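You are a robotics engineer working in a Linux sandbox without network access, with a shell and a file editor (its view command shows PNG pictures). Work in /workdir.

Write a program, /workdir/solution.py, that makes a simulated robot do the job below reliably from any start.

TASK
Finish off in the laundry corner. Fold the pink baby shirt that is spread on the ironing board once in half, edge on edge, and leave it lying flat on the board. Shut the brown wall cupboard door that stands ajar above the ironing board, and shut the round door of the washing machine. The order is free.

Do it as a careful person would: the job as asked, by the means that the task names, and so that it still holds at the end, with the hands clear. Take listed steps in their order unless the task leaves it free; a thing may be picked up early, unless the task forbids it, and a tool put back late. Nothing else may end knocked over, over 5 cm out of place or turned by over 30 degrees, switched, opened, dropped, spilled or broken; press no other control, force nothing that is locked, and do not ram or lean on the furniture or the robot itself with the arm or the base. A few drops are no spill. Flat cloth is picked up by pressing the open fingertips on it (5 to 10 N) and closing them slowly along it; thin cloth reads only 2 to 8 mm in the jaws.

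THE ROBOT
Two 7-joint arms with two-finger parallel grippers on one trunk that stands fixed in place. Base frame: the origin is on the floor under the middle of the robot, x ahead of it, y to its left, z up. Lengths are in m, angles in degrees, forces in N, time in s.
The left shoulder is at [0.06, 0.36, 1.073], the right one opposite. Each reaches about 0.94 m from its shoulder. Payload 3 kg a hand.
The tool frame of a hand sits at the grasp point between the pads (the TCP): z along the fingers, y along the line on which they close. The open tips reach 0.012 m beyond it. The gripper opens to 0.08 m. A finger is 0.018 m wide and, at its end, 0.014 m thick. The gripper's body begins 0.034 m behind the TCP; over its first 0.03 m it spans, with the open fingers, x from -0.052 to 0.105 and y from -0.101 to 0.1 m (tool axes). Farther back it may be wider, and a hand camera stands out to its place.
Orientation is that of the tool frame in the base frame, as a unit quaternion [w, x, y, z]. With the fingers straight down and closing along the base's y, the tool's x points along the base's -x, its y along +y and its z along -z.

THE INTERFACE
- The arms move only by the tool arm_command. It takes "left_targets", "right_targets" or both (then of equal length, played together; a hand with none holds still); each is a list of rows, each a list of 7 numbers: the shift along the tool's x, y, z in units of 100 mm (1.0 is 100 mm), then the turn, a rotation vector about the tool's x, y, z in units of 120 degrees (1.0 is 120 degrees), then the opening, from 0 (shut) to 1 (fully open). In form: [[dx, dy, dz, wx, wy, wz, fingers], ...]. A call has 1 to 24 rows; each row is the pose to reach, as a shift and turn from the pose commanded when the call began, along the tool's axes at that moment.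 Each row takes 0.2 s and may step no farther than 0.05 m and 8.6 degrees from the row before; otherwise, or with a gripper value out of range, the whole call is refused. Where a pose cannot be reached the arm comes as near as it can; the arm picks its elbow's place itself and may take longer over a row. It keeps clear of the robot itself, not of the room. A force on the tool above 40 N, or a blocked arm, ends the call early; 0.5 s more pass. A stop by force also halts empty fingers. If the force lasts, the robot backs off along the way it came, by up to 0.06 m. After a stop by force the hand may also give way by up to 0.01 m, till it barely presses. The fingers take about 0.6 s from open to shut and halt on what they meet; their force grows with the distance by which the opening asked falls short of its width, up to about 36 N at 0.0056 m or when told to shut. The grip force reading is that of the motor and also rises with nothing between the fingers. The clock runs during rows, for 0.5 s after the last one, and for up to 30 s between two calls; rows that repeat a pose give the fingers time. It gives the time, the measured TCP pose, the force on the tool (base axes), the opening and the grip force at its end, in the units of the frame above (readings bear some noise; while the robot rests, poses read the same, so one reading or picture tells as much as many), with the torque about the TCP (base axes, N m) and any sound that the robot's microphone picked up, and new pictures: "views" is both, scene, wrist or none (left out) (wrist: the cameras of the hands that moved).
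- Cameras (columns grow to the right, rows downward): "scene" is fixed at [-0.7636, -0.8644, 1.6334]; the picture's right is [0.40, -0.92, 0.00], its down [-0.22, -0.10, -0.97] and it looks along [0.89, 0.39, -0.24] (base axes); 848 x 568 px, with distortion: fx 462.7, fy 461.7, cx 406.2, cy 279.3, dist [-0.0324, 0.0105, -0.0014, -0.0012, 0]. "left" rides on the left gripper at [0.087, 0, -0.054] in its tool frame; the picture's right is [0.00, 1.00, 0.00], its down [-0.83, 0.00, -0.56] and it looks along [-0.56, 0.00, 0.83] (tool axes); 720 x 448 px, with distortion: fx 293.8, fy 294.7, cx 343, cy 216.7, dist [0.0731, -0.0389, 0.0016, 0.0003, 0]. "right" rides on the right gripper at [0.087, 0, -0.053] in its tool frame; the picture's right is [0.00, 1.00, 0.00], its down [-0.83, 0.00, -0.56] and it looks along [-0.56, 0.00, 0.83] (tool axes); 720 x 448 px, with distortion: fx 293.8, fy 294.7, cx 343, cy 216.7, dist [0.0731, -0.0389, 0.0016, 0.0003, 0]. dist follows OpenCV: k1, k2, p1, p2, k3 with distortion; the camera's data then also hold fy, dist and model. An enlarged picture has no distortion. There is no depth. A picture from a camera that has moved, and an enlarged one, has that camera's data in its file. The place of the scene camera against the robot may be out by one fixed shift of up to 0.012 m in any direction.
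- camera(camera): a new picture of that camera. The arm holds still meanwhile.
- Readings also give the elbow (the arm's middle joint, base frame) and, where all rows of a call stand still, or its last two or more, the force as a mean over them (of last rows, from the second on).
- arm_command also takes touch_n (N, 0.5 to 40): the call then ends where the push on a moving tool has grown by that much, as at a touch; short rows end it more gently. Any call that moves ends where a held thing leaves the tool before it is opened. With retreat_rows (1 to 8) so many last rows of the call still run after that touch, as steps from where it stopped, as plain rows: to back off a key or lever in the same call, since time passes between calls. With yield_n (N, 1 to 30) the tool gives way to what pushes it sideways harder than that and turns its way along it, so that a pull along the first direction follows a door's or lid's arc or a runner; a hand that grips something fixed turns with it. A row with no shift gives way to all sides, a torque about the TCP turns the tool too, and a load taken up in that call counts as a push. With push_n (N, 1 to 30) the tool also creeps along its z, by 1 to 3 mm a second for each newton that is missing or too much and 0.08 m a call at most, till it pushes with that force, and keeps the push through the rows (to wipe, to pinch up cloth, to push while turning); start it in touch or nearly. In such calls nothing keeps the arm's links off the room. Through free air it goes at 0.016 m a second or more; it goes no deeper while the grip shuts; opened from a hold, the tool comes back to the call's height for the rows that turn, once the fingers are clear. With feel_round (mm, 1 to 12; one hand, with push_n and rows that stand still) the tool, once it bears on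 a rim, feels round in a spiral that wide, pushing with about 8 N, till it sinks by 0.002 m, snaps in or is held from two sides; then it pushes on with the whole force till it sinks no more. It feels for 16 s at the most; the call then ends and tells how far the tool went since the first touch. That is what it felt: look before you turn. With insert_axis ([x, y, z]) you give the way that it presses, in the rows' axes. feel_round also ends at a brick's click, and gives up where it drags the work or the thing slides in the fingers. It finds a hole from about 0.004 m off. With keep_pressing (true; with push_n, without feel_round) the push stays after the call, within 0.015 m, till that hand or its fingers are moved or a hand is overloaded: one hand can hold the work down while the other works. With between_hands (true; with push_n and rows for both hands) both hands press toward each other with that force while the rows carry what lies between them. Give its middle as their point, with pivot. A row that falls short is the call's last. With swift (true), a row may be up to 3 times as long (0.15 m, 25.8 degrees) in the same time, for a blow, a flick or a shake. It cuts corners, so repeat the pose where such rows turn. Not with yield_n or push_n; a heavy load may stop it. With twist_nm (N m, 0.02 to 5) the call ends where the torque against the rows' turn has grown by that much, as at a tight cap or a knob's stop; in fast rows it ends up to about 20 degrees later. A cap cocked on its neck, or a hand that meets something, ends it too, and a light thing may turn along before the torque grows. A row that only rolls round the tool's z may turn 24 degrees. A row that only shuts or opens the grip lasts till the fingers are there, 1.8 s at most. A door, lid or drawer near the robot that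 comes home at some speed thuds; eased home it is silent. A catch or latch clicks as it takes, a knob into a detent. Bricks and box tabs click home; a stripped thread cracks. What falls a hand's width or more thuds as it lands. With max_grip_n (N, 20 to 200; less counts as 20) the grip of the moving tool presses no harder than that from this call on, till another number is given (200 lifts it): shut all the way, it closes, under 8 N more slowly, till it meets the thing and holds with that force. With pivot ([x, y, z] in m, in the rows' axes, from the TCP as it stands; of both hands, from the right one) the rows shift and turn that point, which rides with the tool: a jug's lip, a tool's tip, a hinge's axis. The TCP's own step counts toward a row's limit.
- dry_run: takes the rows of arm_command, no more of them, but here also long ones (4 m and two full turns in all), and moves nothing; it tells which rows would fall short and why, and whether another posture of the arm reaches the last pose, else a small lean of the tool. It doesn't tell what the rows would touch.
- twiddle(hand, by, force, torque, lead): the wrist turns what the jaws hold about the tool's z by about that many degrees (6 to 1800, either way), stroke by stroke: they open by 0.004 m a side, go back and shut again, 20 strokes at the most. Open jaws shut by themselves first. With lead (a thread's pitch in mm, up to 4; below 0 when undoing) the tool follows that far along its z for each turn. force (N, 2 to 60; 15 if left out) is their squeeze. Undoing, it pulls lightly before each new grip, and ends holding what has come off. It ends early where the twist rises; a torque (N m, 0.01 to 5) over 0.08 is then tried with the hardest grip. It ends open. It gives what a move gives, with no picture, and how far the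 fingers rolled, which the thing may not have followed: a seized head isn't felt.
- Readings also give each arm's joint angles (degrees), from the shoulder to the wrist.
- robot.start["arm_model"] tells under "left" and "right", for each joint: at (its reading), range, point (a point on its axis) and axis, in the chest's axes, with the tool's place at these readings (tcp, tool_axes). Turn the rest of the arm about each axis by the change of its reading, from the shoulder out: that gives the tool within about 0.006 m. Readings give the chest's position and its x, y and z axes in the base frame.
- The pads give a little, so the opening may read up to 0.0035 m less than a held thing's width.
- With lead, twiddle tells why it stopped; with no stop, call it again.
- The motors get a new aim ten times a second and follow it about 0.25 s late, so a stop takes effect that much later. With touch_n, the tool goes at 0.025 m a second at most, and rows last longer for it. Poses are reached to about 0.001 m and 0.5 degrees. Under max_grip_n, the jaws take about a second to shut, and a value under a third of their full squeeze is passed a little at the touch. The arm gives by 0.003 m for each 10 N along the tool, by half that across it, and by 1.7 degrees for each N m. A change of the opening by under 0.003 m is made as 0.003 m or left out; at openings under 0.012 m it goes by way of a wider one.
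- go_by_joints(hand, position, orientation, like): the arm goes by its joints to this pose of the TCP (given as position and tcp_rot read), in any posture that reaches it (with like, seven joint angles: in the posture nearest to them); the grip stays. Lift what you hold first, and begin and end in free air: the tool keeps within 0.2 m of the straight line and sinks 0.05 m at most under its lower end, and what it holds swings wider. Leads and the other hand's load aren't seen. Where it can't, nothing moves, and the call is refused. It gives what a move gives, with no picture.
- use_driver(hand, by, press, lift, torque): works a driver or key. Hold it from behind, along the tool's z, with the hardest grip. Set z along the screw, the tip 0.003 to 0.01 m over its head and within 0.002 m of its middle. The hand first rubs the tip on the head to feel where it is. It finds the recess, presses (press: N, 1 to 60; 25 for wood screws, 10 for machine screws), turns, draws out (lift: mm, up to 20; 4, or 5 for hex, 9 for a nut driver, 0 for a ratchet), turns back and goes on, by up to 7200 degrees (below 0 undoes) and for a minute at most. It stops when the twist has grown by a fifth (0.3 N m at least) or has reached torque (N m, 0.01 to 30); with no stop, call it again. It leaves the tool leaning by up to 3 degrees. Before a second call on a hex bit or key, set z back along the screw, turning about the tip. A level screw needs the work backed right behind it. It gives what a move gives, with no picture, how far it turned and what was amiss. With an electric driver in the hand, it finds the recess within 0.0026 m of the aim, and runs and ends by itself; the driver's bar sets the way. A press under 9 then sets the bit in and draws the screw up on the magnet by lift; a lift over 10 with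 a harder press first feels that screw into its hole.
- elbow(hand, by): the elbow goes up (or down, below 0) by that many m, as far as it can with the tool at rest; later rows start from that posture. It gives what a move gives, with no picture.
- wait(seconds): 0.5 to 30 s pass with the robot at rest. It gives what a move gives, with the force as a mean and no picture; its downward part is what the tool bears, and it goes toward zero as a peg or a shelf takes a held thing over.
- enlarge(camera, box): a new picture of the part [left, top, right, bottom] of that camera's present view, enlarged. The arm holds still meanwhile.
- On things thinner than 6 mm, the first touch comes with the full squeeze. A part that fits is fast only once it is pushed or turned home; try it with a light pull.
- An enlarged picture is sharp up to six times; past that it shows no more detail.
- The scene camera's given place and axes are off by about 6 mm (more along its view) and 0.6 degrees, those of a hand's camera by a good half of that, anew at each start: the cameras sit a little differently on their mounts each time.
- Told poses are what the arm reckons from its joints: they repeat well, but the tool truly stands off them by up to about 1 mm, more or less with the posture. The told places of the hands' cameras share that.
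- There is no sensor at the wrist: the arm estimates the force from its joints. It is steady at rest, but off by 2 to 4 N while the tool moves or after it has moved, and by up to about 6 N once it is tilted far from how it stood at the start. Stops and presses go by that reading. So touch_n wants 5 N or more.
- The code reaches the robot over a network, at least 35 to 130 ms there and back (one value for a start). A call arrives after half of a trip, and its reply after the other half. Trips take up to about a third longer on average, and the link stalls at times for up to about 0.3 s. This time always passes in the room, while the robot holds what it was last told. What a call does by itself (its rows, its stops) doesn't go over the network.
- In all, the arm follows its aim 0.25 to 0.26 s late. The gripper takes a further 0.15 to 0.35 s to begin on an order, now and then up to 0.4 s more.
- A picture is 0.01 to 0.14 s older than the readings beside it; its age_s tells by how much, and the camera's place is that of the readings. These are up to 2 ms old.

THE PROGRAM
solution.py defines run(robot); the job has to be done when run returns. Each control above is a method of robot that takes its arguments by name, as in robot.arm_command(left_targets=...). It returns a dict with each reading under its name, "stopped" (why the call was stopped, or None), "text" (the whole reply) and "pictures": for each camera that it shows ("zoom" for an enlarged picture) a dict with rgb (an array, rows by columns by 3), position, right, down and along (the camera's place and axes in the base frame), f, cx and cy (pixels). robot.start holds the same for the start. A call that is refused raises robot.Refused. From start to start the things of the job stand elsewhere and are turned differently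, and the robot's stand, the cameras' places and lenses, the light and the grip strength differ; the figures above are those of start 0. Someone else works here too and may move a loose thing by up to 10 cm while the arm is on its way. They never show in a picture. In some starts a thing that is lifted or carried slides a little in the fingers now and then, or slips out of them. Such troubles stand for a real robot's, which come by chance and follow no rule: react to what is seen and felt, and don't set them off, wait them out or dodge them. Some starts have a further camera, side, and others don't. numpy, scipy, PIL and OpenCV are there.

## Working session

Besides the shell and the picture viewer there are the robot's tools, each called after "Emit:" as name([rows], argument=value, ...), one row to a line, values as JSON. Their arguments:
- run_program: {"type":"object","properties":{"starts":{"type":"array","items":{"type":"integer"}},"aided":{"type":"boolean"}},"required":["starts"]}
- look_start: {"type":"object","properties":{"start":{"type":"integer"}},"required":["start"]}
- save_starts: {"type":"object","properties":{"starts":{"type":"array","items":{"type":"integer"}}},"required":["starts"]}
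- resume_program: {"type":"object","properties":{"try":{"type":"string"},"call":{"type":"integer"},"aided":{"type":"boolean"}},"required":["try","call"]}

Start 0 reads:
time: 0.0
left_position: [0.573, 0.3598, 1.3059]
left_tcp_rot: [-0.001, 0.0, 1.0, 0.0]
left_ft_force: [0.0, 0.0, 0.0]
left_moment: [0.0, 0.0, 0.0]
left_gripper_width: 0.0801
left_grasp_force: 0.1
left_joint angles: [-0.7, -5.7, 0.6, 90.4, 0.0, 95.4, 0.0]
left_elbow: [0.1108, 0.36, 1.3958]
right_position: [0.34, -0.3595, 1.3061]
right_tcp_rot: [-0.001, -0.001, 1.0, 0.0]
right_ft_force: [0.0, 0.0, 0.0]
right_moment: [0.0, 0.0, 0.0]
right_gripper_width: 0.0801
right_grasp_force: 0.0
right_joint angles: [3.3, -45.4, -1.7, 123.5, -1.2, 101.9, 1.7]
right_elbow: [-0.1071, -0.3719, 1.354]
chest position: [0.0001, -0.0002, 1.073]
chest axes: [[1.0, 0.0, 0.0], [0.0, 1.0, 0.0], [0.0, 0.0, 1.0]]
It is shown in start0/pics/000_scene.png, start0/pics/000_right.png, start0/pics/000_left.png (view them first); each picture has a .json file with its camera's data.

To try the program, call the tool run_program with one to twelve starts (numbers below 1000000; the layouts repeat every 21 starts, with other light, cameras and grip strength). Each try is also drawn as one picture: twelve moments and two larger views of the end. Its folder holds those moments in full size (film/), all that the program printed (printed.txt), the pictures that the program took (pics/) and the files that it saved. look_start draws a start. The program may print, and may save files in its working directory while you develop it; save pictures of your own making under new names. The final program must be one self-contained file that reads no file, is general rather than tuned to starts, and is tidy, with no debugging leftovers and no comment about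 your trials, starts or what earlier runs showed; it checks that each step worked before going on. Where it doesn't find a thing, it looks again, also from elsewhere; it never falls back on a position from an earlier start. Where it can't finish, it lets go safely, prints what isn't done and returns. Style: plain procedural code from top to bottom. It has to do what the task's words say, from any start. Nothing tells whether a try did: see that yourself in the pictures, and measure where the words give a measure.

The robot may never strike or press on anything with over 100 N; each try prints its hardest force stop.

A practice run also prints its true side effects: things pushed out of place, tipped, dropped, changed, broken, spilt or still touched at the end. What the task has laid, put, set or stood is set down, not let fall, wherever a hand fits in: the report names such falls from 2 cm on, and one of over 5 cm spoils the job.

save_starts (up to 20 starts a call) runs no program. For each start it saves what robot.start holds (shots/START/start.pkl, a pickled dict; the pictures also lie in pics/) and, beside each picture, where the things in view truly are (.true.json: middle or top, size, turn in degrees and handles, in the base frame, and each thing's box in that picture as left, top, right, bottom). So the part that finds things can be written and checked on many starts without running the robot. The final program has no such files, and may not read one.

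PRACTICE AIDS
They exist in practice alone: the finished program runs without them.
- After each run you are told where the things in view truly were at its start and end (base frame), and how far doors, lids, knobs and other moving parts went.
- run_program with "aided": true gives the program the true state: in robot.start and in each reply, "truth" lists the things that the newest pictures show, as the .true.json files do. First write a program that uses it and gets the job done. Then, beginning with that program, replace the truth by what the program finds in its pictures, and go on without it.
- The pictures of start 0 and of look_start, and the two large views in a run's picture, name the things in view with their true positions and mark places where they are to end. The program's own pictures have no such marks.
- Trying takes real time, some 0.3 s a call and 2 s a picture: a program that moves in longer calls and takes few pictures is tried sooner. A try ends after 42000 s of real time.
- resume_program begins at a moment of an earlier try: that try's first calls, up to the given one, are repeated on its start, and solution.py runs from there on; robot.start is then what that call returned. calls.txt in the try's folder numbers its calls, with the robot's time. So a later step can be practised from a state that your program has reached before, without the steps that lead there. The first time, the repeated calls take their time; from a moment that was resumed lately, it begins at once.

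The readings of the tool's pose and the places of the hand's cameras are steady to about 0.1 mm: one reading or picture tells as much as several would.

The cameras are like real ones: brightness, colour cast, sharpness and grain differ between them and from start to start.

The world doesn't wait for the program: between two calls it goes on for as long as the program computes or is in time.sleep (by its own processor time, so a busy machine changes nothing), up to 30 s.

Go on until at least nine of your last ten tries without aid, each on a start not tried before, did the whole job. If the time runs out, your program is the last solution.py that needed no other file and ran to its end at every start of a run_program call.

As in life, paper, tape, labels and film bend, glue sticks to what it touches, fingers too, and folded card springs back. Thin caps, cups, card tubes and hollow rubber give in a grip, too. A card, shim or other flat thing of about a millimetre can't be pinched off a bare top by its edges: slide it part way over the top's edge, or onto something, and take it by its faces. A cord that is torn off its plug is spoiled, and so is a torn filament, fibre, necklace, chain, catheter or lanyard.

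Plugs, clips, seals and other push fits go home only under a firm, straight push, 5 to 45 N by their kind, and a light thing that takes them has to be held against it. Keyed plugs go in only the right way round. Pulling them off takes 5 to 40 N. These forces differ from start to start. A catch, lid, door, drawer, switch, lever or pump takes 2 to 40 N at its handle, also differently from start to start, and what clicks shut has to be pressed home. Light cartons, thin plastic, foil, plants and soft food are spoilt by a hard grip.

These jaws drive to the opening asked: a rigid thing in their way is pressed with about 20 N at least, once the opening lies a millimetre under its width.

```bash
cd /workdir; ls -laR . | head -50; cat start0/pics/*.json; nproc; free -g; python3 -V
```

```text
.:
total 16
drwxr-xr-x  4 agent agent 4096 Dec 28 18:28 .
drwxr-xr-x 22 root  root  4096 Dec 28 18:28 ..
drwxr-xr-x  2 agent agent 4096 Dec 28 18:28 pics
drwxr-xr-x  3 agent agent 4096 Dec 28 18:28 start0

./pics:
total 8
drwxr-xr-x 2 agent agent 4096 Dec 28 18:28 .
drwxr-xr-x 4 agent agent 4096 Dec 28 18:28 ..

./start0:
total 12
drwxr-xr-x 3 agent agent 4096 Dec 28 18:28 .
drwxr-xr-x 4 agent agent 4096 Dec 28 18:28 ..
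drwxr-xr-x 2 agent agent 4096 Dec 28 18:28 pics

./start0/pics:
total 1476
drwxr-xr-x 2 agent agent   4096 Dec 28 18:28 .
drwxr-xr-x 3 agent agent   4096 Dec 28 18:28 ..
-rw-r--r-- 1 agent agent    274 Jan  1  1970 000_left.json
-rw-r--r-- 1 agent agent 445362 Jan  1  1970 000_left.png
-rw-r--r-- 1 agent agent    274 Jan  1  1970 000_right.json
-rw-r--r-- 1 agent agent 438188 Jan  1  1970 000_right.png
-rw-r--r-- 1 agent agent    280 Jan  1  1970 000_scene.json
-rw-r--r-- 1 agent agent 604973 Jan  1  1970 000_scene.png
{"position": [0.4862, 0.3595, 1.3598], "right": [-0.0008, 1.0, 0.0014], "down": [0.8275, -0.0001, 0.5615], "along": [0.5615, 0.0016, -0.8275], "f": 293.8, "cx": 343.0, "cy": 216.7, "fy": 294.7, "dist": [0.0731, -0.0389, 0.0016, 0.0003, 0], "model": "radial", "age_s": 0.032}{"position": [0.2531, -0.3597, 1.3584], "right": [-0.0027, 1.0, 0.0012], "down": [0.8274, 0.0016, 0.5616], "along": [0.5616, 0.0025, -0.8274], "f": 293.8, "cx": 343.0, "cy": 216.7, "fy": 294.7, "dist": [0.0731, -0.0389, 0.0016, 0.0003, 0], "model": "radial", "age_s": 0.037}{"position": [-0.7636, -0.8644, 1.6334], "right": [0.3987, -0.9171, 0.0], "down": [-0.2218, -0.0964, -0.9703], "along": [0.8898, 0.3869, -0.2418], "f": 462.7, "cx": 406.2, "cy": 279.3, "fy": 461.7, "dist": [-0.0324, 0.0105, -0.0014, -0.0012, 0], "model": "radial", "age_s": 0.058}2
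               total        used        free      shared  buff/cache   available
Mem:               3           0           3           0           0           3
Swap:              0           0           0
Python 3.13.15
```

View /workdir/start0/pics/000_scene.png

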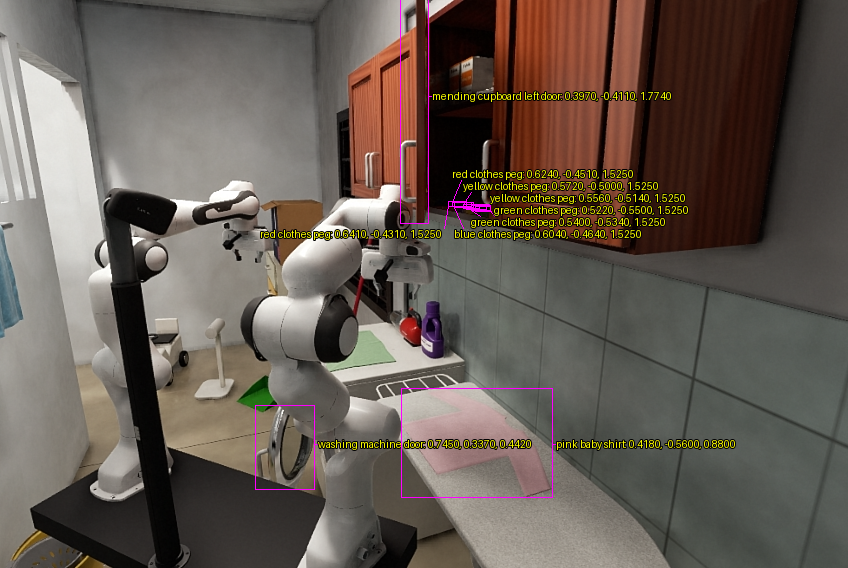

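View /workdir/start0/pics/000_left.png

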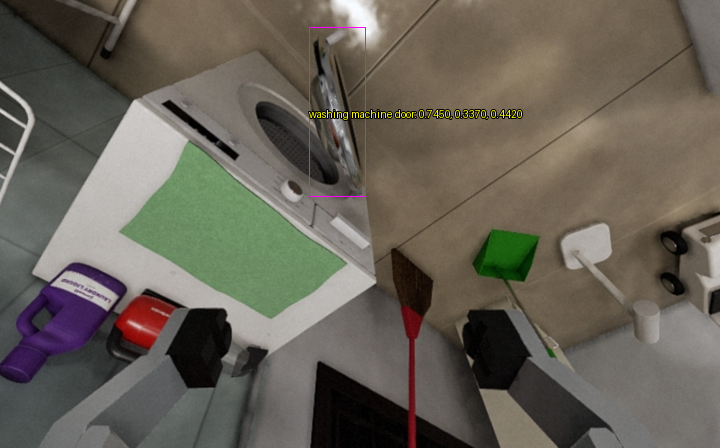

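View /workdir/start0/pics/000_right.png

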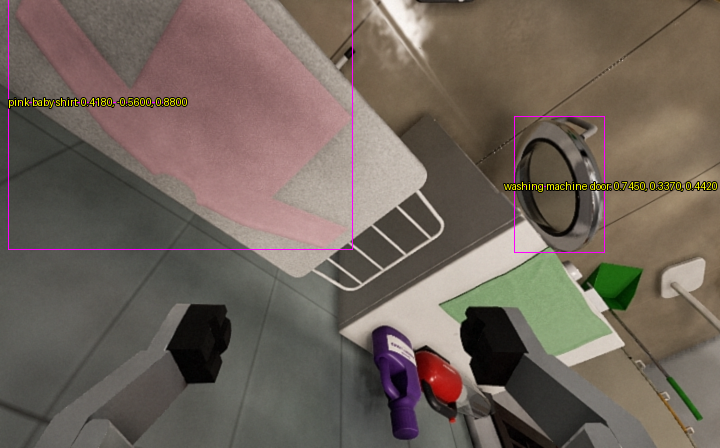

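Emit:
save_starts(starts=[0,1,2,3,4,5,6,7,8,9,10,11,12,13,14,15,16,17,18,19])

```text
shots/0: start.pkl, pics/000_scene.true.json, pics/000_right.true.json, pics/000_left.true.json
shots/1: start.pkl, pics/000_scene.true.json, pics/000_right.true.json, pics/000_left.true.json, pics/000_side.true.json
shots/2: start.pkl, pics/000_scene.true.json, pics/000_right.true.json, pics/000_left.true.json
shots/3: start.pkl, pics/000_scene.true.json, pics/000_right.true.json, pics/000_left.true.json, pics/000_side.true.json
shots/4: start.pkl, pics/000_scene.true.json, pics/000_right.true.json, pics/000_left.true.json, pics/000_side.true.json
shots/5: start.pkl, pics/000_scene.true.json, pics/000_right.true.json, pics/000_left.true.json, pics/000_side.true.json
shots/6: start.pkl, pics/000_scene.true.json, pics/000_right.true.json, pics/000_left.true.json, pics/000_side.true.json
shots/7: start.pkl, pics/000_scene.true.json, pics/000_right.true.json, pics/000_left.true.json, pics/000_side.true.json
shots/8: start.pkl, pics/000_scene.true.json, pics/000_right.true.json, pics/000_left.true.json, pics/000_side.true.json
shots/9: start.pkl, pics/000_scene.true.json, pics/000_right.true.json, pics/000_left.true.json
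shots/10: start.pkl, pics/000_scene.true.json, pics/000_right.true.json, pics/000_left.true.json
shots/11: start.pkl, pics/000_scene.true.json, pics/000_right.true.json, pics/000_left.true.json, pics/000_side.true.json
shots/12: start.pkl, pics/000_scene.true.json, pics/000_right.true.json, pics/000_left.true.json, pics/000_side.true.json
shots/13: start.pkl, pics/000_scene.true.json, pics/000_right.true.json, pics/000_left.true.json, pics/000_side.true.json
shots/14: start.pkl, pics/000_scene.true.json, pics/000_right.true.json, pics/000_left.true.json, pics/000_side.true.json
shots/15: start.pkl, pics/000_scene.true.json, pics/000_right.true.json, pics/000_left.true.json
shots/16: start.pkl, pics/000_scene.true.json, pics/000_right.true.json, pics/000_left.true.json, pics/000_side.true.json
shots/17: start.pkl, pics/000_scene.true.json, pics/000_right.true.json, pics/000_left.true.json
shots/18: start.pkl, pics/000_scene.true.json, pics/000_right.true.json, pics/000_left.true.json, pics/000_side.true.json
shots/19: start.pkl, pics/000_scene.true.json, pics/000_right.true.json, pics/000_left.true.json
```

```bash
cd /workdir; ls shots shots/1 shots/1/pics; cat shots/0/pics/*.true.json; echo; python3 -c "
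import pickle
s=pickle.load(open('shots/1/start.pkl','rb'))
for k,v in s.items():
    if k=='pictures':
        for c,p in v.items(): print(c,{a:(b if a!='rgb' else b.shape) for a,b in p.items()})
    else: print(k,v)
"
```

```text
shots:
0
1
10
11
12
13
14
15
16
17
18
19
2
3
4
5
6
7
8
9

shots/1:
pics
start.pkl

shots/1/pics:
000_left.json
000_left.png
000_left.true.json
000_right.json
000_right.png
000_right.true.json
000_scene.json
000_scene.png
000_scene.true.json
000_side.json
000_side.png
000_side.true.json
{"time_s": 0.0, "things": [{"name": "mending cupboard left door", "centre": [0.397, -0.411, 1.774], "handles": [[0.228, -0.431, 1.624]], "moves": "turns", "axis": [0.0, 0.0, -1.0], "pivot": [0.577, -0.336, 1.512], "now": 25.0, "shut_open": [0.0, 100.0]}, {"name": "washing machine door", "centre": [0.745, 0.337, 0.442], "handles": [[0.528, 0.356, 0.442]], "moves": "turns", "axis": [0.0, 0.0, -1.0], "pivot": [0.973, 0.407, 0.442], "now": 30.0, "shut_open": [0.0, 130.0], "box": [309, 27, 365, 196]}, {"name": "pink baby shirt", "centre": [0.418, -0.56, 0.88], "corners": [[0.26, -0.801, 0.882], [0.66, -0.402, 0.882], [0.389, -0.347, 0.882], [0.205, -0.53, 0.881]], "top_z": 0.883, "own_corners": [[0.389, -0.347, 0.882], [0.205, -0.53, 0.881], [0.26, -0.801, 0.882], [0.66, -0.402, 0.882]], "lies_open": 1.0}, {"name": "ironing board top", "top": [0.362, -0.599, 0.879], "size": [0.688, 0.34], "yaw": -135.0}, {"name": "green clothes peg", "centre": [0.522, -0.55, 1.525], "size": [0.01, 0.06, 0.014], "yaw": -134.0, "tilt": 0, "foot_top_z": [1.518, 1.532]}, {"name": "yellow clothes peg", "centre": [0.556, -0.514, 1.525], "size": [0.01, 0.06, 0.014], "yaw": -134.0, "tilt": 0, "foot_top_z": [1.518, 1.532]}, {"name": "green clothes peg", "centre": [0.54, -0.534, 1.525], "size":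 [0.01, 0.06, 0.014], "yaw": -139.0, "tilt": 0, "foot_top_z": [1.518, 1.532]}, {"name": "yellow clothes peg", "centre": [0.572, -0.5, 1.525], "size": [0.01, 0.06, 0.014], "yaw": -137.0, "tilt": 0, "foot_top_z": [1.518, 1.532]}, {"name": "blue clothes peg", "centre": [0.604, -0.464, 1.525], "size": [0.01, 0.06, 0.014], "yaw": -137.0, "tilt": 0, "foot_top_z": [1.518, 1.532]}, {"name": "red clothes peg", "centre": [0.624, -0.451, 1.525], "size": [0.01, 0.06, 0.014], "yaw": -132.0, "tilt": 0, "foot_top_z": [1.518, 1.532]}, {"name": "red clothes peg", "centre": [0.641, -0.431, 1.525], "size": [0.01, 0.06, 0.014], "yaw": -135.0, "tilt": 0, "foot_top_z": [1.518, 1.532]}]}{"time_s": 0.0, "things": [{"name": "mending cupboard left door", "centre": [0.397, -0.411, 1.774], "handles": [[0.228, -0.431, 1.624]], "moves": "turns", "axis": [0.0, 0.0, -1.0], "pivot": [0.577, -0.336, 1.512], "now": 25.0, "shut_open": [0.0, 100.0]}, {"name": "washing machine door", "centre": [0.745, 0.337, 0.442], "handles": [[0.528, 0.356, 0.442]], "moves": "turns", "axis": [0.0, 0.0, -1.0], "pivot": [0.973, 0.407, 0.442], "now": 30.0, "shut_open": [0.0, 130.0], "box": [514, 116, 604, 252]}, {"name": "pink baby shirt", "centre": [0.418, -0.56, 0.88], "corners": [[0.26, -0.801, 0.882], [0.66, -0.402, 0.882], [0.389, -0.347, 0.882], [0.205, -0.53, 0.881]], "top_z": 0.883, "own_corners": [[0.389, -0.347, 0.882], [0.205, -0.53, 0.881], [0.26, -0.801, 0.882], [0.66, -0.402, 0.882]], "lies_open": 1.0, "box": [8, -39, 352, 249]}, {"name": "ironing board top", "top": [0.362, -0.599, 0.879], "size": [0.688, 0.34], "yaw": -135.0}, {"name": "green clothes peg", "centre": [0.522, -0.55, 1.525], "size": [0.01, 0.06, 0.014], "yaw": -134.0, "tilt": 0, "foot_top_z": [1.518, 1.532]}, {"name": "yellow clothes peg", "centre":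 [0.556, -0.514, 1.525], "size": [0.01, 0.06, 0.014], "yaw": -134.0, "tilt": 0, "foot_top_z": [1.518, 1.532]}, {"name": "green clothes peg", "centre": [0.54, -0.534, 1.525], "size": [0.01, 0.06, 0.014], "yaw": -139.0, "tilt": 0, "foot_top_z": [1.518, 1.532]}, {"name": "yellow clothes peg", "centre": [0.572, -0.5, 1.525], "size": [0.01, 0.06, 0.014], "yaw": -137.0, "tilt": 0, "foot_top_z": [1.518, 1.532]}, {"name": "blue clothes peg", "centre": [0.604, -0.464, 1.525], "size": [0.01, 0.06, 0.014], "yaw": -137.0, "tilt": 0, "foot_top_z": [1.518, 1.532]}, {"name": "red clothes peg", "centre": [0.624, -0.451, 1.525], "size": [0.01, 0.06, 0.014], "yaw": -132.0, "tilt": 0, "foot_top_z": [1.518, 1.532]}, {"name": "red clothes peg", "centre": [0.641, -0.431, 1.525], "size": [0.01, 0.06, 0.014], "yaw": -135.0, "tilt": 0, "foot_top_z": [1.518, 1.532]}]}{"time_s": 0.0, "things": [{"name": "mending cupboard left door", "centre": [0.397, -0.411, 1.774], "handles": [[0.228, -0.431, 1.624]], "moves": "turns", "axis": [0.0, 0.0, -1.0], "pivot": [0.577, -0.336, 1.512], "now": 25.0, "shut_open": [0.0, 100.0], "box": [400, -27, 428, 223]}, {"name": "washing machine door", "centre": [0.745, 0.337, 0.442], "handles": [[0.528, 0.356, 0.442]], "moves": "turns", "axis": [0.0, 0.0, -1.0], "pivot": [0.973, 0.407, 0.442], "now": 30.0, "shut_open": [0.0, 130.0], "box": [255, 405, 314, 489]}, {"name": "pink baby shirt", "centre": [0.418, -0.56, 0.88], "corners": [[0.26, -0.801, 0.882], [0.66, -0.402, 0.882], [0.389, -0.347, 0.882], [0.205, -0.53, 0.881]], "top_z": 0.883, "own_corners": [[0.389, -0.347, 0.882], [0.205, -0.53, 0.881], [0.26, -0.801, 0.882], [0.66, -0.402, 0.882]], "lies_open": 1.0, "box": [401, 388, 552, 497]}, {"name": "ironing board top", "top": [0.362, -0.599, 0.879], "size": [0.688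, 0.34], "yaw": -135.0}, {"name": "green clothes peg", "centre": [0.522, -0.55, 1.525], "size": [0.01, 0.06, 0.014], "yaw": -134.0, "tilt": 0, "foot_top_z": [1.518, 1.532], "box": [475, 206, 490, 211]}, {"name": "yellow clothes peg", "centre": [0.556, -0.514, 1.525], "size": [0.01, 0.06, 0.014], "yaw": -134.0, "tilt": 0, "foot_top_z": [1.518, 1.532], "box": [466, 204, 486, 209]}, {"name": "green clothes peg", "centre": [0.54, -0.534, 1.525], "size": [0.01, 0.06, 0.014], "yaw": -139.0, "tilt": 0, "foot_top_z": [1.518, 1.532], "box": [471, 205, 490, 210]}, {"name": "yellow clothes peg", "centre": [0.572, -0.5, 1.525], "size": [0.01, 0.06, 0.014], "yaw": -137.0, "tilt": 0, "foot_top_z": [1.518, 1.532], "box": [463, 204, 479, 208]}, {"name": "blue clothes peg", "centre": [0.604, -0.464, 1.525], "size": [0.01, 0.06, 0.014], "yaw": -137.0, "tilt": 0, "foot_top_z": [1.518, 1.532], "box": [454, 202, 473, 207]}, {"name": "red clothes peg", "centre": [0.624, -0.451, 1.525], "size": [0.01, 0.06, 0.014], "yaw": -132.0, "tilt": 0, "foot_top_z": [1.518, 1.532], "box": [452, 202, 471, 206]}, {"name": "red clothes peg", "centre": [0.641, -0.431, 1.525], "size": [0.01, 0.06, 0.014], "yaw": -135.0, "tilt": 0, "foot_top_z": [1.518, 1.532], "box": [448, 201, 466, 206]}]}
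stopped None
text time: 0.0
left_position: [0.5733, 0.3601, 1.3068]
left_tcp_rot: [0.001, 0.0, 1.0, 0.0]
left_ft_force: [0.0, 0.0, 0.0]
left_moment: [0.0, 0.0, 0.0]
left_gripper_width: 0.08
left_grasp_force: 0.0
left_joint angles: [-0.7, -5.7, 0.6, 90.4, 0.1, 95.3, 0.0]
left_elbow: [0.1099, 0.3601, 1.396]
right_position: [0.339, -0.3599, 1.3063]
right_tcp_rot: [0.0, 0.001, 1.0, 0.001]
right_ft_force: [0.0, 0.0, 0.0]
right_moment: [0.0, 0.0, 0.0]
right_gripper_width: 0.08
right_grasp_force: 0.1
right_joint angles: [3.3, -45.5, -1.8, 123.6, -1.2, 101.9, 1.9]
right_elbow: [-0.1071, -0.3718, 1.353]
chest position: [0.0, 0.0001, 1.073]
chest axes: [[1.0, 0.0, 0.0], [0.0, 1.0, 0.0], [0.0, 0.0, 1.0]]
time 0.0
left_position [0.5733, 0.3601, 1.3068]
left_tcp_rot [0.001, 0.0, 1.0, 0.0]
left_ft_force [0.0, 0.0, 0.0]
left_moment [0.0, 0.0, 0.0]
left_gripper_width 0.08
left_grasp_force 0.0
left_joint angles [-0.7, -5.7, 0.6, 90.4, 0.1, 95.3, 0.0]
left_elbow [0.1099, 0.3601, 1.396]
right_position [0.339, -0.3599, 1.3063]
right_tcp_rot [0.0, 0.001, 1.0, 0.001]
right_ft_force [0.0, 0.0, 0.0]
right_moment [0.0, 0.0, 0.0]
right_gripper_width 0.08
right_grasp_force 0.1
right_joint angles [3.3, -45.5, -1.8, 123.6, -1.2, 101.9, 1.9]
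right_elbow [-0.1071, -0.3718, 1.353]
chest position [0.0, 0.0001, 1.073]
chest axes [[1.0, 0.0, 0.0], [0.0, 1.0, 0.0], [0.0, 0.0, 1.0]]
scene {'position': array([-0.5509, -1.2044,  2.2362]), 'right': array([ 0.6822, -0.7311,  0.    ]), 'down': array([-0.4687, -0.4374, -0.7675]), 'along': array([ 0.5611,  0.5236, -0.6411]), 'f': 577.7, 'cx': 406.2, 'cy': 279.3, 'fy': 576.4, 'dist': array([-0.0324,  0.0105, -0.0014, -0.0012,  0.    ]), 'model': 'radial', 'age_s': 0.046, 'rgb': (568, 848, 3)}
right {'position': array([ 0.2523, -0.3597,  1.3588]), 'right': array([0.0016, 1.    , 0.0026]), 'down': array([ 0.8271, -0.0027,  0.562 ]), 'along': array([ 0.562 ,  0.0012, -0.8271]), 'f': 293.8, 'cx': 343.0, 'cy': 216.7, 'fy': 294.7, 'dist': array([ 0.0731, -0.0389,  0.0016,  0.0003,  0.    ]), 'model': 'radial', 'age_s': 0.045, 'rgb': (448, 720, 3)}
left {'position': array([0.4865, 0.3599, 1.3603]), 'right': array([-8.e-04,  1.e+00, -3.e-04]), 'down': array([8.261e-01, 8.000e-04, 5.635e-01]), 'along': array([ 5.635e-01,  2.000e-04, -8.261e-01]), 'f': 293.8, 'cx': 343.0, 'cy': 216.7, 'fy': 294.7, 'dist': array([ 0.0731, -0.0389,  0.0016,  0.0003,  0.    ]), 'model': 'radial', 'age_s': 0.018, 'rgb': (448, 720, 3)}
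side {'position': array([-1.1047, -0.8662,  1.8273]), 'right': array([ 0.2973, -0.9548,  0.    ]), 'down': array([-0.2885, -0.0899, -0.9532]), 'along': array([ 0.9101,  0.2834, -0.3022]), 'f': 687.5, 'cx': 415.8, 'cy': 305.2, 'fy': 686.9, 'dist': array([ 0.0033,  0.0128, -0.0014,  0.0013,  0.    ]), 'model': 'radial', 'age_s': 0.036, 'rgb': (616, 816, 3)}
arm_model {'left': {'at': [-0.66, -5.74, 0.58, 90.37, 0.08, 95.27, -0.05], 'range': [[-164.0, 164.0], [-99.0, 99.0], [-164.0, 164.0], [6.0, 174.0], [-164.0, 164.0], [-33.0, 179.0], [-209.0, 119.0]], 'point': [[0.06, 0.36, 0.0], [0.06, 0.36, 0.0], [0.0284, 0.3596, 0.3144], [0.1105, 0.3597, 0.3227], [0.4851, 0.3601, 0.4408], [0.4851, 0.3601, 0.4408], [0.5733, 0.3602, 0.3339]], 'axis': [[0.0, 0.0, -1.0], [-0.0115, 0.9999, 0.0], [0.1, 0.0012, -0.995], [-0.0014, 1.0, 0.001], [-0.9956, -0.0013, -0.0937], [-0.0013, 1.0, -0.0004], [-0.0018, 0.0004, 1.0]], 'slides': [False, False, False, False, False, False, False], 'tcp': [0.5734, 0.3602, 0.2339], 'tool_axes': [[-1.0, -0.0004, -0.0018], [-0.0004, 1.0, -0.0004], [0.0018, -0.0004, -1.0]]}, 'right': {'at': [3.28, -45.54, -1.79, 123.59, -1.16, 101.92, 1.91], 'range': [[-164.0, 164.0], [-99.0, 99.0], [-164.0, 164.0], [6.0, 174.0], [-164.0, 164.0], [-33.0, 179.0], [-209.0, 119.0]], 'point': [[0.06, -0.36, 0.0], [0.06, -0.36, 0.0], [-0.1652, -0.3729, 0.2213], [-0.1074, -0.3722, 0.2802], [0.2512, -0.363, 0.4403], [0.2512, -0.363, 0.4403], [0.3391, -0.36, 0.3333]], 'axis': [[0.0, 0.0, 1.0], [-0.0571, 0.9984, 0.0], [-0.7126, -0.0408, 0.7004], [-0.0353, 0.9991, 0.0222], [0.9779, 0.03, 0.2068], [-0.0312, 0.9995, 0.0025], [0.0001, 0.0025, -1.0]], 'slides': [False, False, False, False, False, False, False], 'tcp': [0.3392, -0.3598, 0.2333], 'tool_axes': [[-1.0, 0.0021, -0.0001], [0.0021, 1.0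, 0.0025], [0.0001, 0.0025, -1.0]]}}
```

Emit:
save_starts(starts=[20])

```text
shots/20: start.pkl, pics/000_scene.true.json, pics/000_right.true.json, pics/000_left.true.json
```

```bash
cd /workdir; cat > tab.py <<'E'
import json,glob,pickle,numpy as np
for i in range(21):
    th={}
    for f in glob.glob(f'shots/{i}/pics/*.true.json'):
        for t in json.load(open(f))['things']:
            th.setdefault(t['name'],t)
    s=pickle.load(open(f'shots/{i}/start.pkl','rb'))
    print('==',i,list(s['pictures']), s['left_position'],s['right_position'],s['chest position'],s['pictures']['scene']['position'],s['pictures']['scene']['f'])
    for n,t in th.items():
        if 'peg' in n: continue
        print('  ',{k:v for k,v in t.items() if k not in('box','moves','axis','corners')})
E
python3 tab.py
```

```text
== 0 ['scene', 'right', 'left'] [0.573, 0.3598, 1.3059] [0.34, -0.3595, 1.3061] [0.0001, -0.0002, 1.073] [-0.7636 -0.8644  1.6334] 462.7
   {'name': 'mending cupboard left door', 'centre': [0.397, -0.411, 1.774], 'handles': [[0.228, -0.431, 1.624]], 'pivot': [0.577, -0.336, 1.512], 'now': 25.0, 'shut_open': [0.0, 100.0]}
   {'name': 'washing machine door', 'centre': [0.745, 0.337, 0.442], 'handles': [[0.528, 0.356, 0.442]], 'pivot': [0.973, 0.407, 0.442], 'now': 30.0, 'shut_open': [0.0, 130.0]}
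   {'name': 'pink baby shirt', 'centre': [0.418, -0.56, 0.88], 'top_z': 0.883, 'own_corners': [[0.389, -0.347, 0.882], [0.205, -0.53, 0.881], [0.26, -0.801, 0.882], [0.66, -0.402, 0.882]], 'lies_open': 1.0}
   {'name': 'ironing board top', 'top': [0.362, -0.599, 0.879], 'size': [0.688, 0.34], 'yaw': -135.0}
== 1 ['scene', 'right', 'left', 'side'] [0.5733, 0.3601, 1.3068] [0.339, -0.3599, 1.3063] [0.0, 0.0001, 1.073] [-0.5509 -1.2044  2.2362] 577.7
   {'name': 'mending cupboard left door', 'centre': [0.397, -0.411, 1.774], 'handles': [[0.228, -0.431, 1.624]], 'pivot': [0.577, -0.336, 1.512], 'now': 25.0, 'shut_open': [0.0, 100.0]}
   {'name': 'washing machine door', 'centre': [0.745, 0.337, 0.442], 'handles': [[0.528, 0.356, 0.442]], 'pivot': [0.973, 0.407, 0.442], 'now': 30.0, 'shut_open': [0.0, 130.0]}
   {'name': 'pink baby shirt', 'centre': [0.418, -0.56, 0.88], 'top_z': 0.883, 'own_corners': [[0.389, -0.347, 0.882], [0.205, -0.53, 0.881], [0.26, -0.801, 0.882], [0.66, -0.402, 0.882]], 'lies_open': 1.0}
   {'name': 'ironing board top', 'top': [0.362, -0.599, 0.879], 'size': [0.688, 0.34], 'yaw': -135.0}
== 2 ['scene', 'right', 'left'] [0.4519, 0.3605, 1.3067] [0.5732, -0.3599, 1.3061] [-0.0001, -0.0001, 1.073] [ 0.2824 -1.2164  2.0291] 628.8
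   {'name': 'mending cupboard left door', 'centre': [0.571, 0.29, 1.774], 'handles': [[0.465, 0.156, 1.624]], 'pivot': [0.646, 0.471, 1.512], 'now': 25.0, 'shut_open': [0.0, 100.0]}
   {'name': 'washing machine door', 'centre': [0.289, 1.065, 0.442], 'handles': [[0.121, 0.925, 0.442]], 'pivot': [0.4, 1.276, 0.442], 'now': 30.0, 'shut_open': [0.0, 130.0]}
   {'name': 'pink baby shirt', 'centre': [0.692, 0.2, 0.88], 'top_z': 0.883, 'own_corners': [[0.52, 0.33, 0.882], [0.52, 0.07, 0.881], [0.751, -0.083, 0.882], [0.751, 0.483, 0.882]], 'lies_open': 1.0}
   {'name': 'ironing board top', 'top': [0.68, 0.132, 0.879], 'size': [0.688, 0.34], 'yaw': -90.0}
== 3 ['scene', 'right', 'left', 'side'] [0.4516, 0.3592, 1.3069] [0.5732, -0.36, 1.3061] [-0.0, -0.0, 1.073] [-0.638   1.0629  1.8873] 373.9
   {'name': 'mending cupboard left door', 'centre': [0.571, 0.29, 1.774], 'handles': [[0.465, 0.156, 1.624]], 'pivot': [0.646, 0.471, 1.512], 'now': 25.0, 'shut_open': [0.0, 100.0]}
   {'name': 'washing machine door', 'centre': [0.289, 1.065, 0.442], 'handles': [[0.121, 0.925, 0.442]], 'pivot': [0.4, 1.276, 0.442], 'now': 30.0, 'shut_open': [0.0, 130.0]}
   {'name': 'pink baby shirt', 'centre': [0.692, 0.2, 0.88], 'top_z': 0.883, 'own_corners': [[0.52, 0.33, 0.882], [0.52, 0.07, 0.881], [0.751, -0.083, 0.882], [0.751, 0.483, 0.882]], 'lies_open': 1.0}
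   {'name': 'ironing board top', 'top': [0.68, 0.132, 0.879], 'size': [0.688, 0.34], 'yaw': -90.0}
== 4 ['scene', 'right', 'left', 'side'] [0.5731, 0.3598, 1.3067] [0.3401, -0.3599, 1.3061] [-0.0, -0.0, 1.0731] [-0.4728 -0.5232  2.2286] 629.5
   {'name': 'mending cupboard left door', 'centre': [0.397, -0.411, 1.774], 'handles': [[0.228, -0.431, 1.624]], 'pivot': [0.577, -0.336, 1.512], 'now': 25.0, 'shut_open': [0.0, 100.0]}
   {'name': 'washing machine door', 'centre': [0.745, 0.337, 0.442], 'handles': [[0.528, 0.356, 0.442]], 'pivot': [0.973, 0.407, 0.442], 'now': 30.0, 'shut_open': [0.0, 130.0]}
   {'name': 'pink baby shirt', 'centre': [0.418, -0.56, 0.88], 'top_z': 0.883, 'own_corners': [[0.389, -0.347, 0.882], [0.205, -0.53, 0.881], [0.26, -0.801, 0.882], [0.66, -0.402, 0.882]], 'lies_open': 1.0}
   {'name': 'ironing board top', 'top': [0.362, -0.599, 0.879], 'size': [0.688, 0.34], 'yaw': -135.0}
== 5 ['scene', 'right', 'left', 'side'] [0.5733, 0.3595, 1.3063] [0.3398, -0.3602, 1.3069] [0.0002, 0.0, 1.0729] [-0.2872 -0.9782  2.0991] 427.2
   {'name': 'mending cupboard left door', 'centre': [0.397, -0.411, 1.774], 'handles': [[0.228, -0.431, 1.624]], 'pivot': [0.577, -0.336, 1.512], 'now': 25.0, 'shut_open': [0.0, 100.0]}
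   {'name': 'washing machine door', 'centre': [0.745, 0.337, 0.442], 'handles': [[0.528, 0.356, 0.442]], 'pivot': [0.973, 0.407, 0.442], 'now': 30.0, 'shut_open': [0.0, 130.0]}
   {'name': 'pink baby shirt', 'centre': [0.418, -0.56, 0.88], 'top_z': 0.883, 'own_corners': [[0.389, -0.347, 0.882], [0.205, -0.53, 0.881], [0.26, -0.801, 0.882], [0.66, -0.402, 0.882]], 'lies_open': 1.0}
   {'name': 'ironing board top', 'top': [0.362, -0.599, 0.879], 'size': [0.688, 0.34], 'yaw': -135.0}
== 6 ['scene', 'right', 'left', 'side'] [0.4519, 0.3601, 1.306] [0.5734, -0.3602, 1.306] [0.0, -0.0, 1.0728] [ 0.3805 -0.6392  2.2129] 533.6
   {'name': 'mending cupboard left door', 'centre': [0.571, 0.29, 1.774], 'handles': [[0.465, 0.156, 1.624]], 'pivot': [0.646, 0.471, 1.512], 'now': 25.0, 'shut_open': [0.0, 100.0]}
   {'name': 'washing machine door', 'centre': [0.289, 1.065, 0.442], 'handles': [[0.121, 0.925, 0.442]], 'pivot': [0.4, 1.276, 0.442], 'now': 30.0, 'shut_open': [0.0, 130.0]}
   {'name': 'pink baby shirt', 'centre': [0.692, 0.2, 0.88], 'top_z': 0.883, 'own_corners': [[0.52, 0.33, 0.882], [0.52, 0.07, 0.881], [0.751, -0.083, 0.882], [0.751, 0.483, 0.882]], 'lies_open': 1.0}
   {'name': 'ironing board top', 'top': [0.68, 0.132, 0.879], 'size': [0.688, 0.34], 'yaw': -90.0}
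== 7 ['scene', 'right', 'left', 'side'] [0.5732, 0.36, 1.3066] [0.34, -0.3601, 1.306] [0.0, -0.0, 1.0729] [-0.4774 -1.1962  2.3009] 583.0
   {'name': 'mending cupboard left door', 'centre': [0.397, -0.411, 1.774], 'handles': [[0.228, -0.431, 1.624]], 'pivot': [0.577, -0.336, 1.512], 'now': 25.0, 'shut_open': [0.0, 100.0]}
   {'name': 'washing machine door', 'centre': [0.745, 0.337, 0.442], 'handles': [[0.528, 0.356, 0.442]], 'pivot': [0.973, 0.407, 0.442], 'now': 30.0, 'shut_open': [0.0, 130.0]}
   {'name': 'pink baby shirt', 'centre': [0.418, -0.56, 0.88], 'top_z': 0.883, 'own_corners': [[0.389, -0.347, 0.882], [0.205, -0.53, 0.881], [0.26, -0.801, 0.882], [0.66, -0.402, 0.882]], 'lies_open': 1.0}
   {'name': 'ironing board top', 'top': [0.362, -0.599, 0.879], 'size': [0.688, 0.34], 'yaw': -135.0}
== 8 ['scene', 'right', 'left', 'side'] [0.452, 0.3603, 1.3059] [0.5733, -0.3594, 1.3064] [0.0, 0.0, 1.073] [ 0.5384 -0.6392  2.2024] 484.9
   {'name': 'mending cupboard left door', 'centre': [0.571, 0.29, 1.774], 'handles': [[0.465, 0.156, 1.624]], 'pivot': [0.646, 0.471, 1.512], 'now': 25.0, 'shut_open': [0.0, 100.0]}
   {'name': 'washing machine door', 'centre': [0.289, 1.065, 0.442], 'handles': [[0.121, 0.925, 0.442]], 'pivot': [0.4, 1.276, 0.442], 'now': 30.0, 'shut_open': [0.0, 130.0]}
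   {'name': 'pink baby shirt', 'centre': [0.692, 0.2, 0.88], 'top_z': 0.883, 'own_corners': [[0.52, 0.33, 0.882], [0.52, 0.07, 0.881], [0.751, -0.083, 0.882], [0.751, 0.483, 0.882]], 'lies_open': 1.0}
   {'name': 'ironing board top', 'top': [0.68, 0.132, 0.879], 'size': [0.688, 0.34], 'yaw': -90.0}
== 9 ['scene', 'right', 'left'] [0.5732, 0.3601, 1.3066] [0.3401, -0.3602, 1.3056] [0.0002, 0.0001, 1.0728] [-0.0694 -0.0495  1.5337] 305.2
   {'name': 'mending cupboard left door', 'centre': [0.397, -0.411, 1.774], 'handles': [[0.228, -0.431, 1.624]], 'pivot': [0.577, -0.336, 1.512], 'now': 25.0, 'shut_open': [0.0, 100.0]}
   {'name': 'washing machine door', 'centre': [0.745, 0.337, 0.442], 'handles': [[0.528, 0.356, 0.442]], 'pivot': [0.973, 0.407, 0.442], 'now': 30.0, 'shut_open': [0.0, 130.0]}
   {'name': 'pink baby shirt', 'centre': [0.418, -0.56, 0.88], 'top_z': 0.883, 'own_corners': [[0.389, -0.347, 0.882], [0.205, -0.53, 0.881], [0.26, -0.801, 0.882], [0.66, -0.402, 0.882]], 'lies_open': 1.0}
   {'name': 'ironing board top', 'top': [0.362, -0.599, 0.879], 'size': [0.688, 0.34], 'yaw': -135.0}
== 10 ['scene', 'right', 'left'] [0.5731, 0.36, 1.3065] [0.34, -0.3603, 1.3064] [0.0001, -0.0001, 1.0729] [-0.4303 -0.4956  2.2684] 665.0
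   {'name': 'mending cupboard left door', 'centre': [0.397, -0.411, 1.774], 'handles': [[0.228, -0.431, 1.624]], 'pivot': [0.577, -0.336, 1.512], 'now': 25.0, 'shut_open': [0.0, 100.0]}
   {'name': 'washing machine door', 'centre': [0.745, 0.337, 0.442], 'handles': [[0.528, 0.356, 0.442]], 'pivot': [0.973, 0.407, 0.442], 'now': 30.0, 'shut_open': [0.0, 130.0]}
   {'name': 'pink baby shirt', 'centre': [0.418, -0.56, 0.88], 'top_z': 0.883, 'own_corners': [[0.389, -0.347, 0.882], [0.205, -0.53, 0.881], [0.26, -0.801, 0.882], [0.66, -0.402, 0.882]], 'lies_open': 1.0}
   {'name': 'ironing board top', 'top': [0.362, -0.599, 0.879], 'size': [0.688, 0.34], 'yaw': -135.0}
   {'name': 'tape roll', 'centre': [0.415, -0.654, 1.527], 'size': [0.064, 0.061, 0.018], 'yaw': -132.0, 'tilt': 0, 'foot_top_z': [1.518, 1.536]}
== 11 ['scene', 'right', 'left', 'side'] [0.4518, 0.3607, 1.3059] [0.5733, -0.3597, 1.3064] [0.0, -0.0001, 1.0728] [-0.5199  1.1322  1.9692] 369.9
   {'name': 'mending cupboard left door', 'centre': [0.571, 0.29, 1.774], 'handles': [[0.465, 0.156, 1.624]], 'pivot': [0.646, 0.471, 1.512], 'now': 25.0, 'shut_open': [0.0, 100.0]}
   {'name': 'washing machine door', 'centre': [0.289, 1.065, 0.442], 'handles': [[0.121, 0.925, 0.442]], 'pivot': [0.4, 1.276, 0.442], 'now': 30.0, 'shut_open': [0.0, 130.0]}
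   {'name': 'pink baby shirt', 'centre': [0.692, 0.2, 0.88], 'top_z': 0.883, 'own_corners': [[0.52, 0.33, 0.882], [0.52, 0.07, 0.881], [0.751, -0.083, 0.882], [0.751, 0.483, 0.882]], 'lies_open': 1.0}
   {'name': 'ironing board top', 'top': [0.68, 0.132, 0.879], 'size': [0.688, 0.34], 'yaw': -90.0}
== 12 ['scene', 'right', 'left', 'side'] [0.5732, 0.3608, 1.3064] [0.3402, -0.3604, 1.3064] [-0.0, -0.0, 1.0731] [-0.5751 -0.5306  2.1391] 581.9
   {'name': 'mending cupboard left door', 'centre': [0.397, -0.411, 1.774], 'handles': [[0.228, -0.431, 1.624]], 'pivot': [0.577, -0.336, 1.512], 'now': 25.0, 'shut_open': [0.0, 100.0]}
   {'name': 'washing machine door', 'centre': [0.745, 0.337, 0.442], 'handles': [[0.528, 0.356, 0.442]], 'pivot': [0.973, 0.407, 0.442], 'now': 30.0, 'shut_open': [0.0, 130.0]}
   {'name': 'pink baby shirt', 'centre': [0.418, -0.56, 0.88], 'top_z': 0.883, 'own_corners': [[0.389, -0.347, 0.882], [0.205, -0.53, 0.881], [0.26, -0.801, 0.882], [0.66, -0.402, 0.882]], 'lies_open': 1.0}
   {'name': 'ironing board top', 'top': [0.362, -0.599, 0.879], 'size': [0.688, 0.34], 'yaw': -135.0}
== 13 ['scene', 'right', 'left', 'side'] [0.5733, 0.3605, 1.307] [0.3401, -0.36, 1.3063] [-0.0, -0.0, 1.0729] [-0.1166 -0.9453  2.219 ] 448.6
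   {'name': 'mending cupboard left door', 'centre': [0.397, -0.411, 1.774], 'handles': [[0.228, -0.431, 1.624]], 'pivot': [0.577, -0.336, 1.512], 'now': 25.0, 'shut_open': [0.0, 100.0]}
   {'name': 'washing machine door', 'centre': [0.745, 0.337, 0.442], 'handles': [[0.528, 0.356, 0.442]], 'pivot': [0.973, 0.407, 0.442], 'now': 30.0, 'shut_open': [0.0, 130.0]}
   {'name': 'pink baby shirt', 'centre': [0.418, -0.56, 0.88], 'top_z': 0.883, 'own_corners': [[0.389, -0.347, 0.882], [0.205, -0.53, 0.881], [0.26, -0.801, 0.882], [0.66, -0.402, 0.882]], 'lies_open': 1.0}
   {'name': 'ironing board top', 'top': [0.362, -0.599, 0.879], 'size': [0.688, 0.34], 'yaw': -135.0}
   {'name': 'tape roll', 'centre': [0.415, -0.654, 1.527], 'size': [0.064, 0.061, 0.018], 'yaw': -132.0, 'tilt': 0, 'foot_top_z': [1.518, 1.536]}
== 14 ['scene', 'right', 'left', 'side'] [0.5732, 0.36, 1.3064] [0.34, -0.3605, 1.3059] [-0.0, -0.0001, 1.0729] [-0.6557 -0.4125  2.0958] 607.0
   {'name': 'mending cupboard left door', 'centre': [0.397, -0.411, 1.774], 'handles': [[0.228, -0.431, 1.624]], 'pivot': [0.577, -0.336, 1.512], 'now': 25.0, 'shut_open': [0.0, 100.0]}
   {'name': 'washing machine door', 'centre': [0.745, 0.337, 0.442], 'handles': [[0.528, 0.356, 0.442]], 'pivot': [0.973, 0.407, 0.442], 'now': 30.0, 'shut_open': [0.0, 130.0]}
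   {'name': 'pink baby shirt', 'centre': [0.418, -0.56, 0.88], 'top_z': 0.883, 'own_corners': [[0.389, -0.347, 0.882], [0.205, -0.53, 0.881], [0.26, -0.801, 0.882], [0.66, -0.402, 0.882]], 'lies_open': 1.0}
   {'name': 'ironing board top', 'top': [0.362, -0.599, 0.879], 'size': [0.688, 0.34], 'yaw': -135.0}
   {'name': 'tape roll', 'centre': [0.415, -0.654, 1.527], 'size': [0.064, 0.061, 0.018], 'yaw': -132.0, 'tilt': 0, 'foot_top_z': [1.518, 1.536]}
== 15 ['scene', 'right', 'left'] [0.5731, 0.3595, 1.307] [0.3398, -0.3599, 1.3062] [0.0, -0.0, 1.073] [-0.7481 -0.5029  1.9537] 555.1
   {'name': 'mending cupboard left door', 'centre': [0.397, -0.411, 1.774], 'handles': [[0.228, -0.431, 1.624]], 'pivot': [0.577, -0.336, 1.512], 'now': 25.0, 'shut_open': [0.0, 100.0]}
   {'name': 'washing machine door', 'centre': [0.745, 0.337, 0.442], 'handles': [[0.528, 0.356, 0.442]], 'pivot': [0.973, 0.407, 0.442], 'now': 30.0, 'shut_open': [0.0, 130.0]}
   {'name': 'pink baby shirt', 'centre': [0.418, -0.56, 0.88], 'top_z': 0.883, 'own_corners': [[0.389, -0.347, 0.882], [0.205, -0.53, 0.881], [0.26, -0.801, 0.882], [0.66, -0.402, 0.882]], 'lies_open': 1.0}
   {'name': 'ironing board top', 'top': [0.362, -0.599, 0.879], 'size': [0.688, 0.34], 'yaw': -135.0}
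== 16 ['scene', 'right', 'left', 'side'] [0.5732, 0.3598, 1.3064] [0.3402, -0.3605, 1.3059] [0.0, 0.0, 1.073] [-0.2926 -1.1136  1.9587] 383.7
   {'name': 'mending cupboard left door', 'centre': [0.397, -0.411, 1.774], 'handles': [[0.228, -0.431, 1.624]], 'pivot': [0.577, -0.336, 1.512], 'now': 25.0, 'shut_open': [0.0, 100.0]}
   {'name': 'washing machine door', 'centre': [0.745, 0.337, 0.442], 'handles': [[0.528, 0.356, 0.442]], 'pivot': [0.973, 0.407, 0.442], 'now': 30.0, 'shut_open': [0.0, 130.0]}
   {'name': 'pink baby shirt', 'centre': [0.418, -0.56, 0.88], 'top_z': 0.883, 'own_corners': [[0.389, -0.347, 0.882], [0.205, -0.53, 0.881], [0.26, -0.801, 0.882], [0.66, -0.402, 0.882]], 'lies_open': 1.0}
   {'name': 'ironing board top', 'top': [0.362, -0.599, 0.879], 'size': [0.688, 0.34], 'yaw': -135.0}
== 17 ['scene', 'right', 'left'] [0.5731, 0.3601, 1.3065] [0.3397, -0.3605, 1.3064] [0.0, 0.0001, 1.0728] [-0.4165 -0.4558  2.2888] 696.2
   {'name': 'mending cupboard left door', 'centre': [0.397, -0.411, 1.774], 'handles': [[0.228, -0.431, 1.624]], 'pivot': [0.577, -0.336, 1.512], 'now': 25.0, 'shut_open': [0.0, 100.0]}
   {'name': 'washing machine door', 'centre': [0.745, 0.337, 0.442], 'handles': [[0.528, 0.356, 0.442]], 'pivot': [0.973, 0.407, 0.442], 'now': 30.0, 'shut_open': [0.0, 130.0]}
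   {'name': 'pink baby shirt', 'centre': [0.418, -0.56, 0.88], 'top_z': 0.883, 'own_corners': [[0.389, -0.347, 0.882], [0.205, -0.53, 0.881], [0.26, -0.801, 0.882], [0.66, -0.402, 0.882]], 'lies_open': 1.0}
   {'name': 'ironing board top', 'top': [0.362, -0.599, 0.879], 'size': [0.688, 0.34], 'yaw': -135.0}
   {'name': 'tape roll', 'centre': [0.415, -0.654, 1.527], 'size': [0.064, 0.061, 0.018], 'yaw': -132.0, 'tilt': 0, 'foot_top_z': [1.518, 1.536]}
== 18 ['scene', 'right', 'left', 'side'] [0.5733, 0.3595, 1.306] [0.3406, -0.3599, 1.3057] [0.0001, 0.0, 1.0731] [-0.3192 -1.0399  2.0185] 404.5
   {'name': 'mending cupboard left door', 'centre': [0.397, -0.411, 1.774], 'handles': [[0.228, -0.431, 1.624]], 'pivot': [0.577, -0.336, 1.512], 'now': 25.0, 'shut_open': [0.0, 100.0]}
   {'name': 'washing machine door', 'centre': [0.745, 0.337, 0.442], 'handles': [[0.528, 0.356, 0.442]], 'pivot': [0.973, 0.407, 0.442], 'now': 30.0, 'shut_open': [0.0, 130.0]}
   {'name': 'pink baby shirt', 'centre': [0.418, -0.56, 0.88], 'top_z': 0.883, 'own_corners': [[0.389, -0.347, 0.882], [0.205, -0.53, 0.881], [0.26, -0.801, 0.882], [0.66, -0.402, 0.882]], 'lies_open': 1.0}
   {'name': 'ironing board top', 'top': [0.362, -0.599, 0.879], 'size': [0.688, 0.34], 'yaw': -135.0}
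== 19 ['scene', 'right', 'left'] [0.5732, 0.3599, 1.3067] [0.34, -0.3598, 1.3063] [-0.0001, 0.0, 1.073] [-0.6363 -0.4248  2.1128] 608.9
   {'name': 'mending cupboard left door', 'centre': [0.397, -0.411, 1.774], 'handles': [[0.228, -0.431, 1.624]], 'pivot': [0.577, -0.336, 1.512], 'now': 25.0, 'shut_open': [0.0, 100.0]}
   {'name': 'washing machine door', 'centre': [0.745, 0.337, 0.442], 'handles': [[0.528, 0.356, 0.442]], 'pivot': [0.973, 0.407, 0.442], 'now': 30.0, 'shut_open': [0.0, 130.0]}
   {'name': 'pink baby shirt', 'centre': [0.418, -0.56, 0.88], 'top_z': 0.883, 'own_corners': [[0.389, -0.347, 0.882], [0.205, -0.53, 0.881], [0.26, -0.801, 0.882], [0.66, -0.402, 0.882]], 'lies_open': 1.0}
   {'name': 'ironing board top', 'top': [0.362, -0.599, 0.879], 'size': [0.688, 0.34], 'yaw': -135.0}
   {'name': 'tape roll', 'centre': [0.415, -0.654, 1.527], 'size': [0.064, 0.061, 0.018], 'yaw': -132.0, 'tilt': 0, 'foot_top_z': [1.518, 1.536]}
== 20 ['scene', 'right', 'left'] [0.5731, 0.3597, 1.3066] [0.34, -0.36, 1.3062] [-0.0, -0.0, 1.073] [-0.7956 -0.5988  1.8314] 520.4
   {'name': 'mending cupboard left door', 'centre': [0.397, -0.411, 1.774], 'handles': [[0.228, -0.431, 1.624]], 'pivot': [0.577, -0.336, 1.512], 'now': 25.0, 'shut_open': [0.0, 100.0]}
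   {'name': 'washing machine door', 'centre': [0.745, 0.337, 0.442], 'handles': [[0.528, 0.356, 0.442]], 'pivot': [0.973, 0.407, 0.442], 'now': 30.0, 'shut_open': [0.0, 130.0]}
   {'name': 'pink baby shirt', 'centre': [0.418, -0.56, 0.88], 'top_z': 0.883, 'own_corners': [[0.389, -0.347, 0.882], [0.205, -0.53, 0.881], [0.26, -0.801, 0.882], [0.66, -0.402, 0.882]], 'lies_open': 1.0}
   {'name': 'ironing board top', 'top': [0.362, -0.599, 0.879], 'size': [0.688, 0.34], 'yaw': -135.0}
```

```bash
cd /workdir; mkdir -p view; cat > mont.py <<'E'
import sys,os
from PIL import Image,ImageDraw
def mont(files,out,cols=3,w=640,labels=None):
    ims=[Image.open(f).convert('RGB') if isinstance(f,str) else f for f in files]
    ims=[im.resize((w,int(im.height*w/im.width)),Image.LANCZOS) for im in ims]
    h=max(im.height for im in ims)
    rows=(len(ims)+cols-1)//cols
    M=Image.new('RGB',(cols*w,rows*h))
    for i,im in enumerate(ims):
        M.paste(im,((i%cols)*w,(i//cols)*h))
        l=labels[i] if labels else (files[i] if isinstance(files[i],str) else str(i))
        ImageDraw.Draw(M).text(((i%cols)*w+4,(i//cols)*h+4),l,fill=(255,255,0))
    M.save(out)
if __name__=='__main__':
    mont(sys.argv[4:],sys.argv[1],int(sys.argv[2]),int(sys.argv[3]))
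E
python3 mont.py view/scene_a.png 3 640 shots/{0..11}/pics/000_scene.png
python3 mont.py view/scene_b.png 3 640 shots/{12..20}/pics/000_scene.png
python3 mont.py view/right_a.png 4 480 shots/{0..20}/pics/000_right.png
python3 mont.py view/left_a.png 4 480 shots/{0..20}/pics/000_left.png
```

```text
(no output)
```

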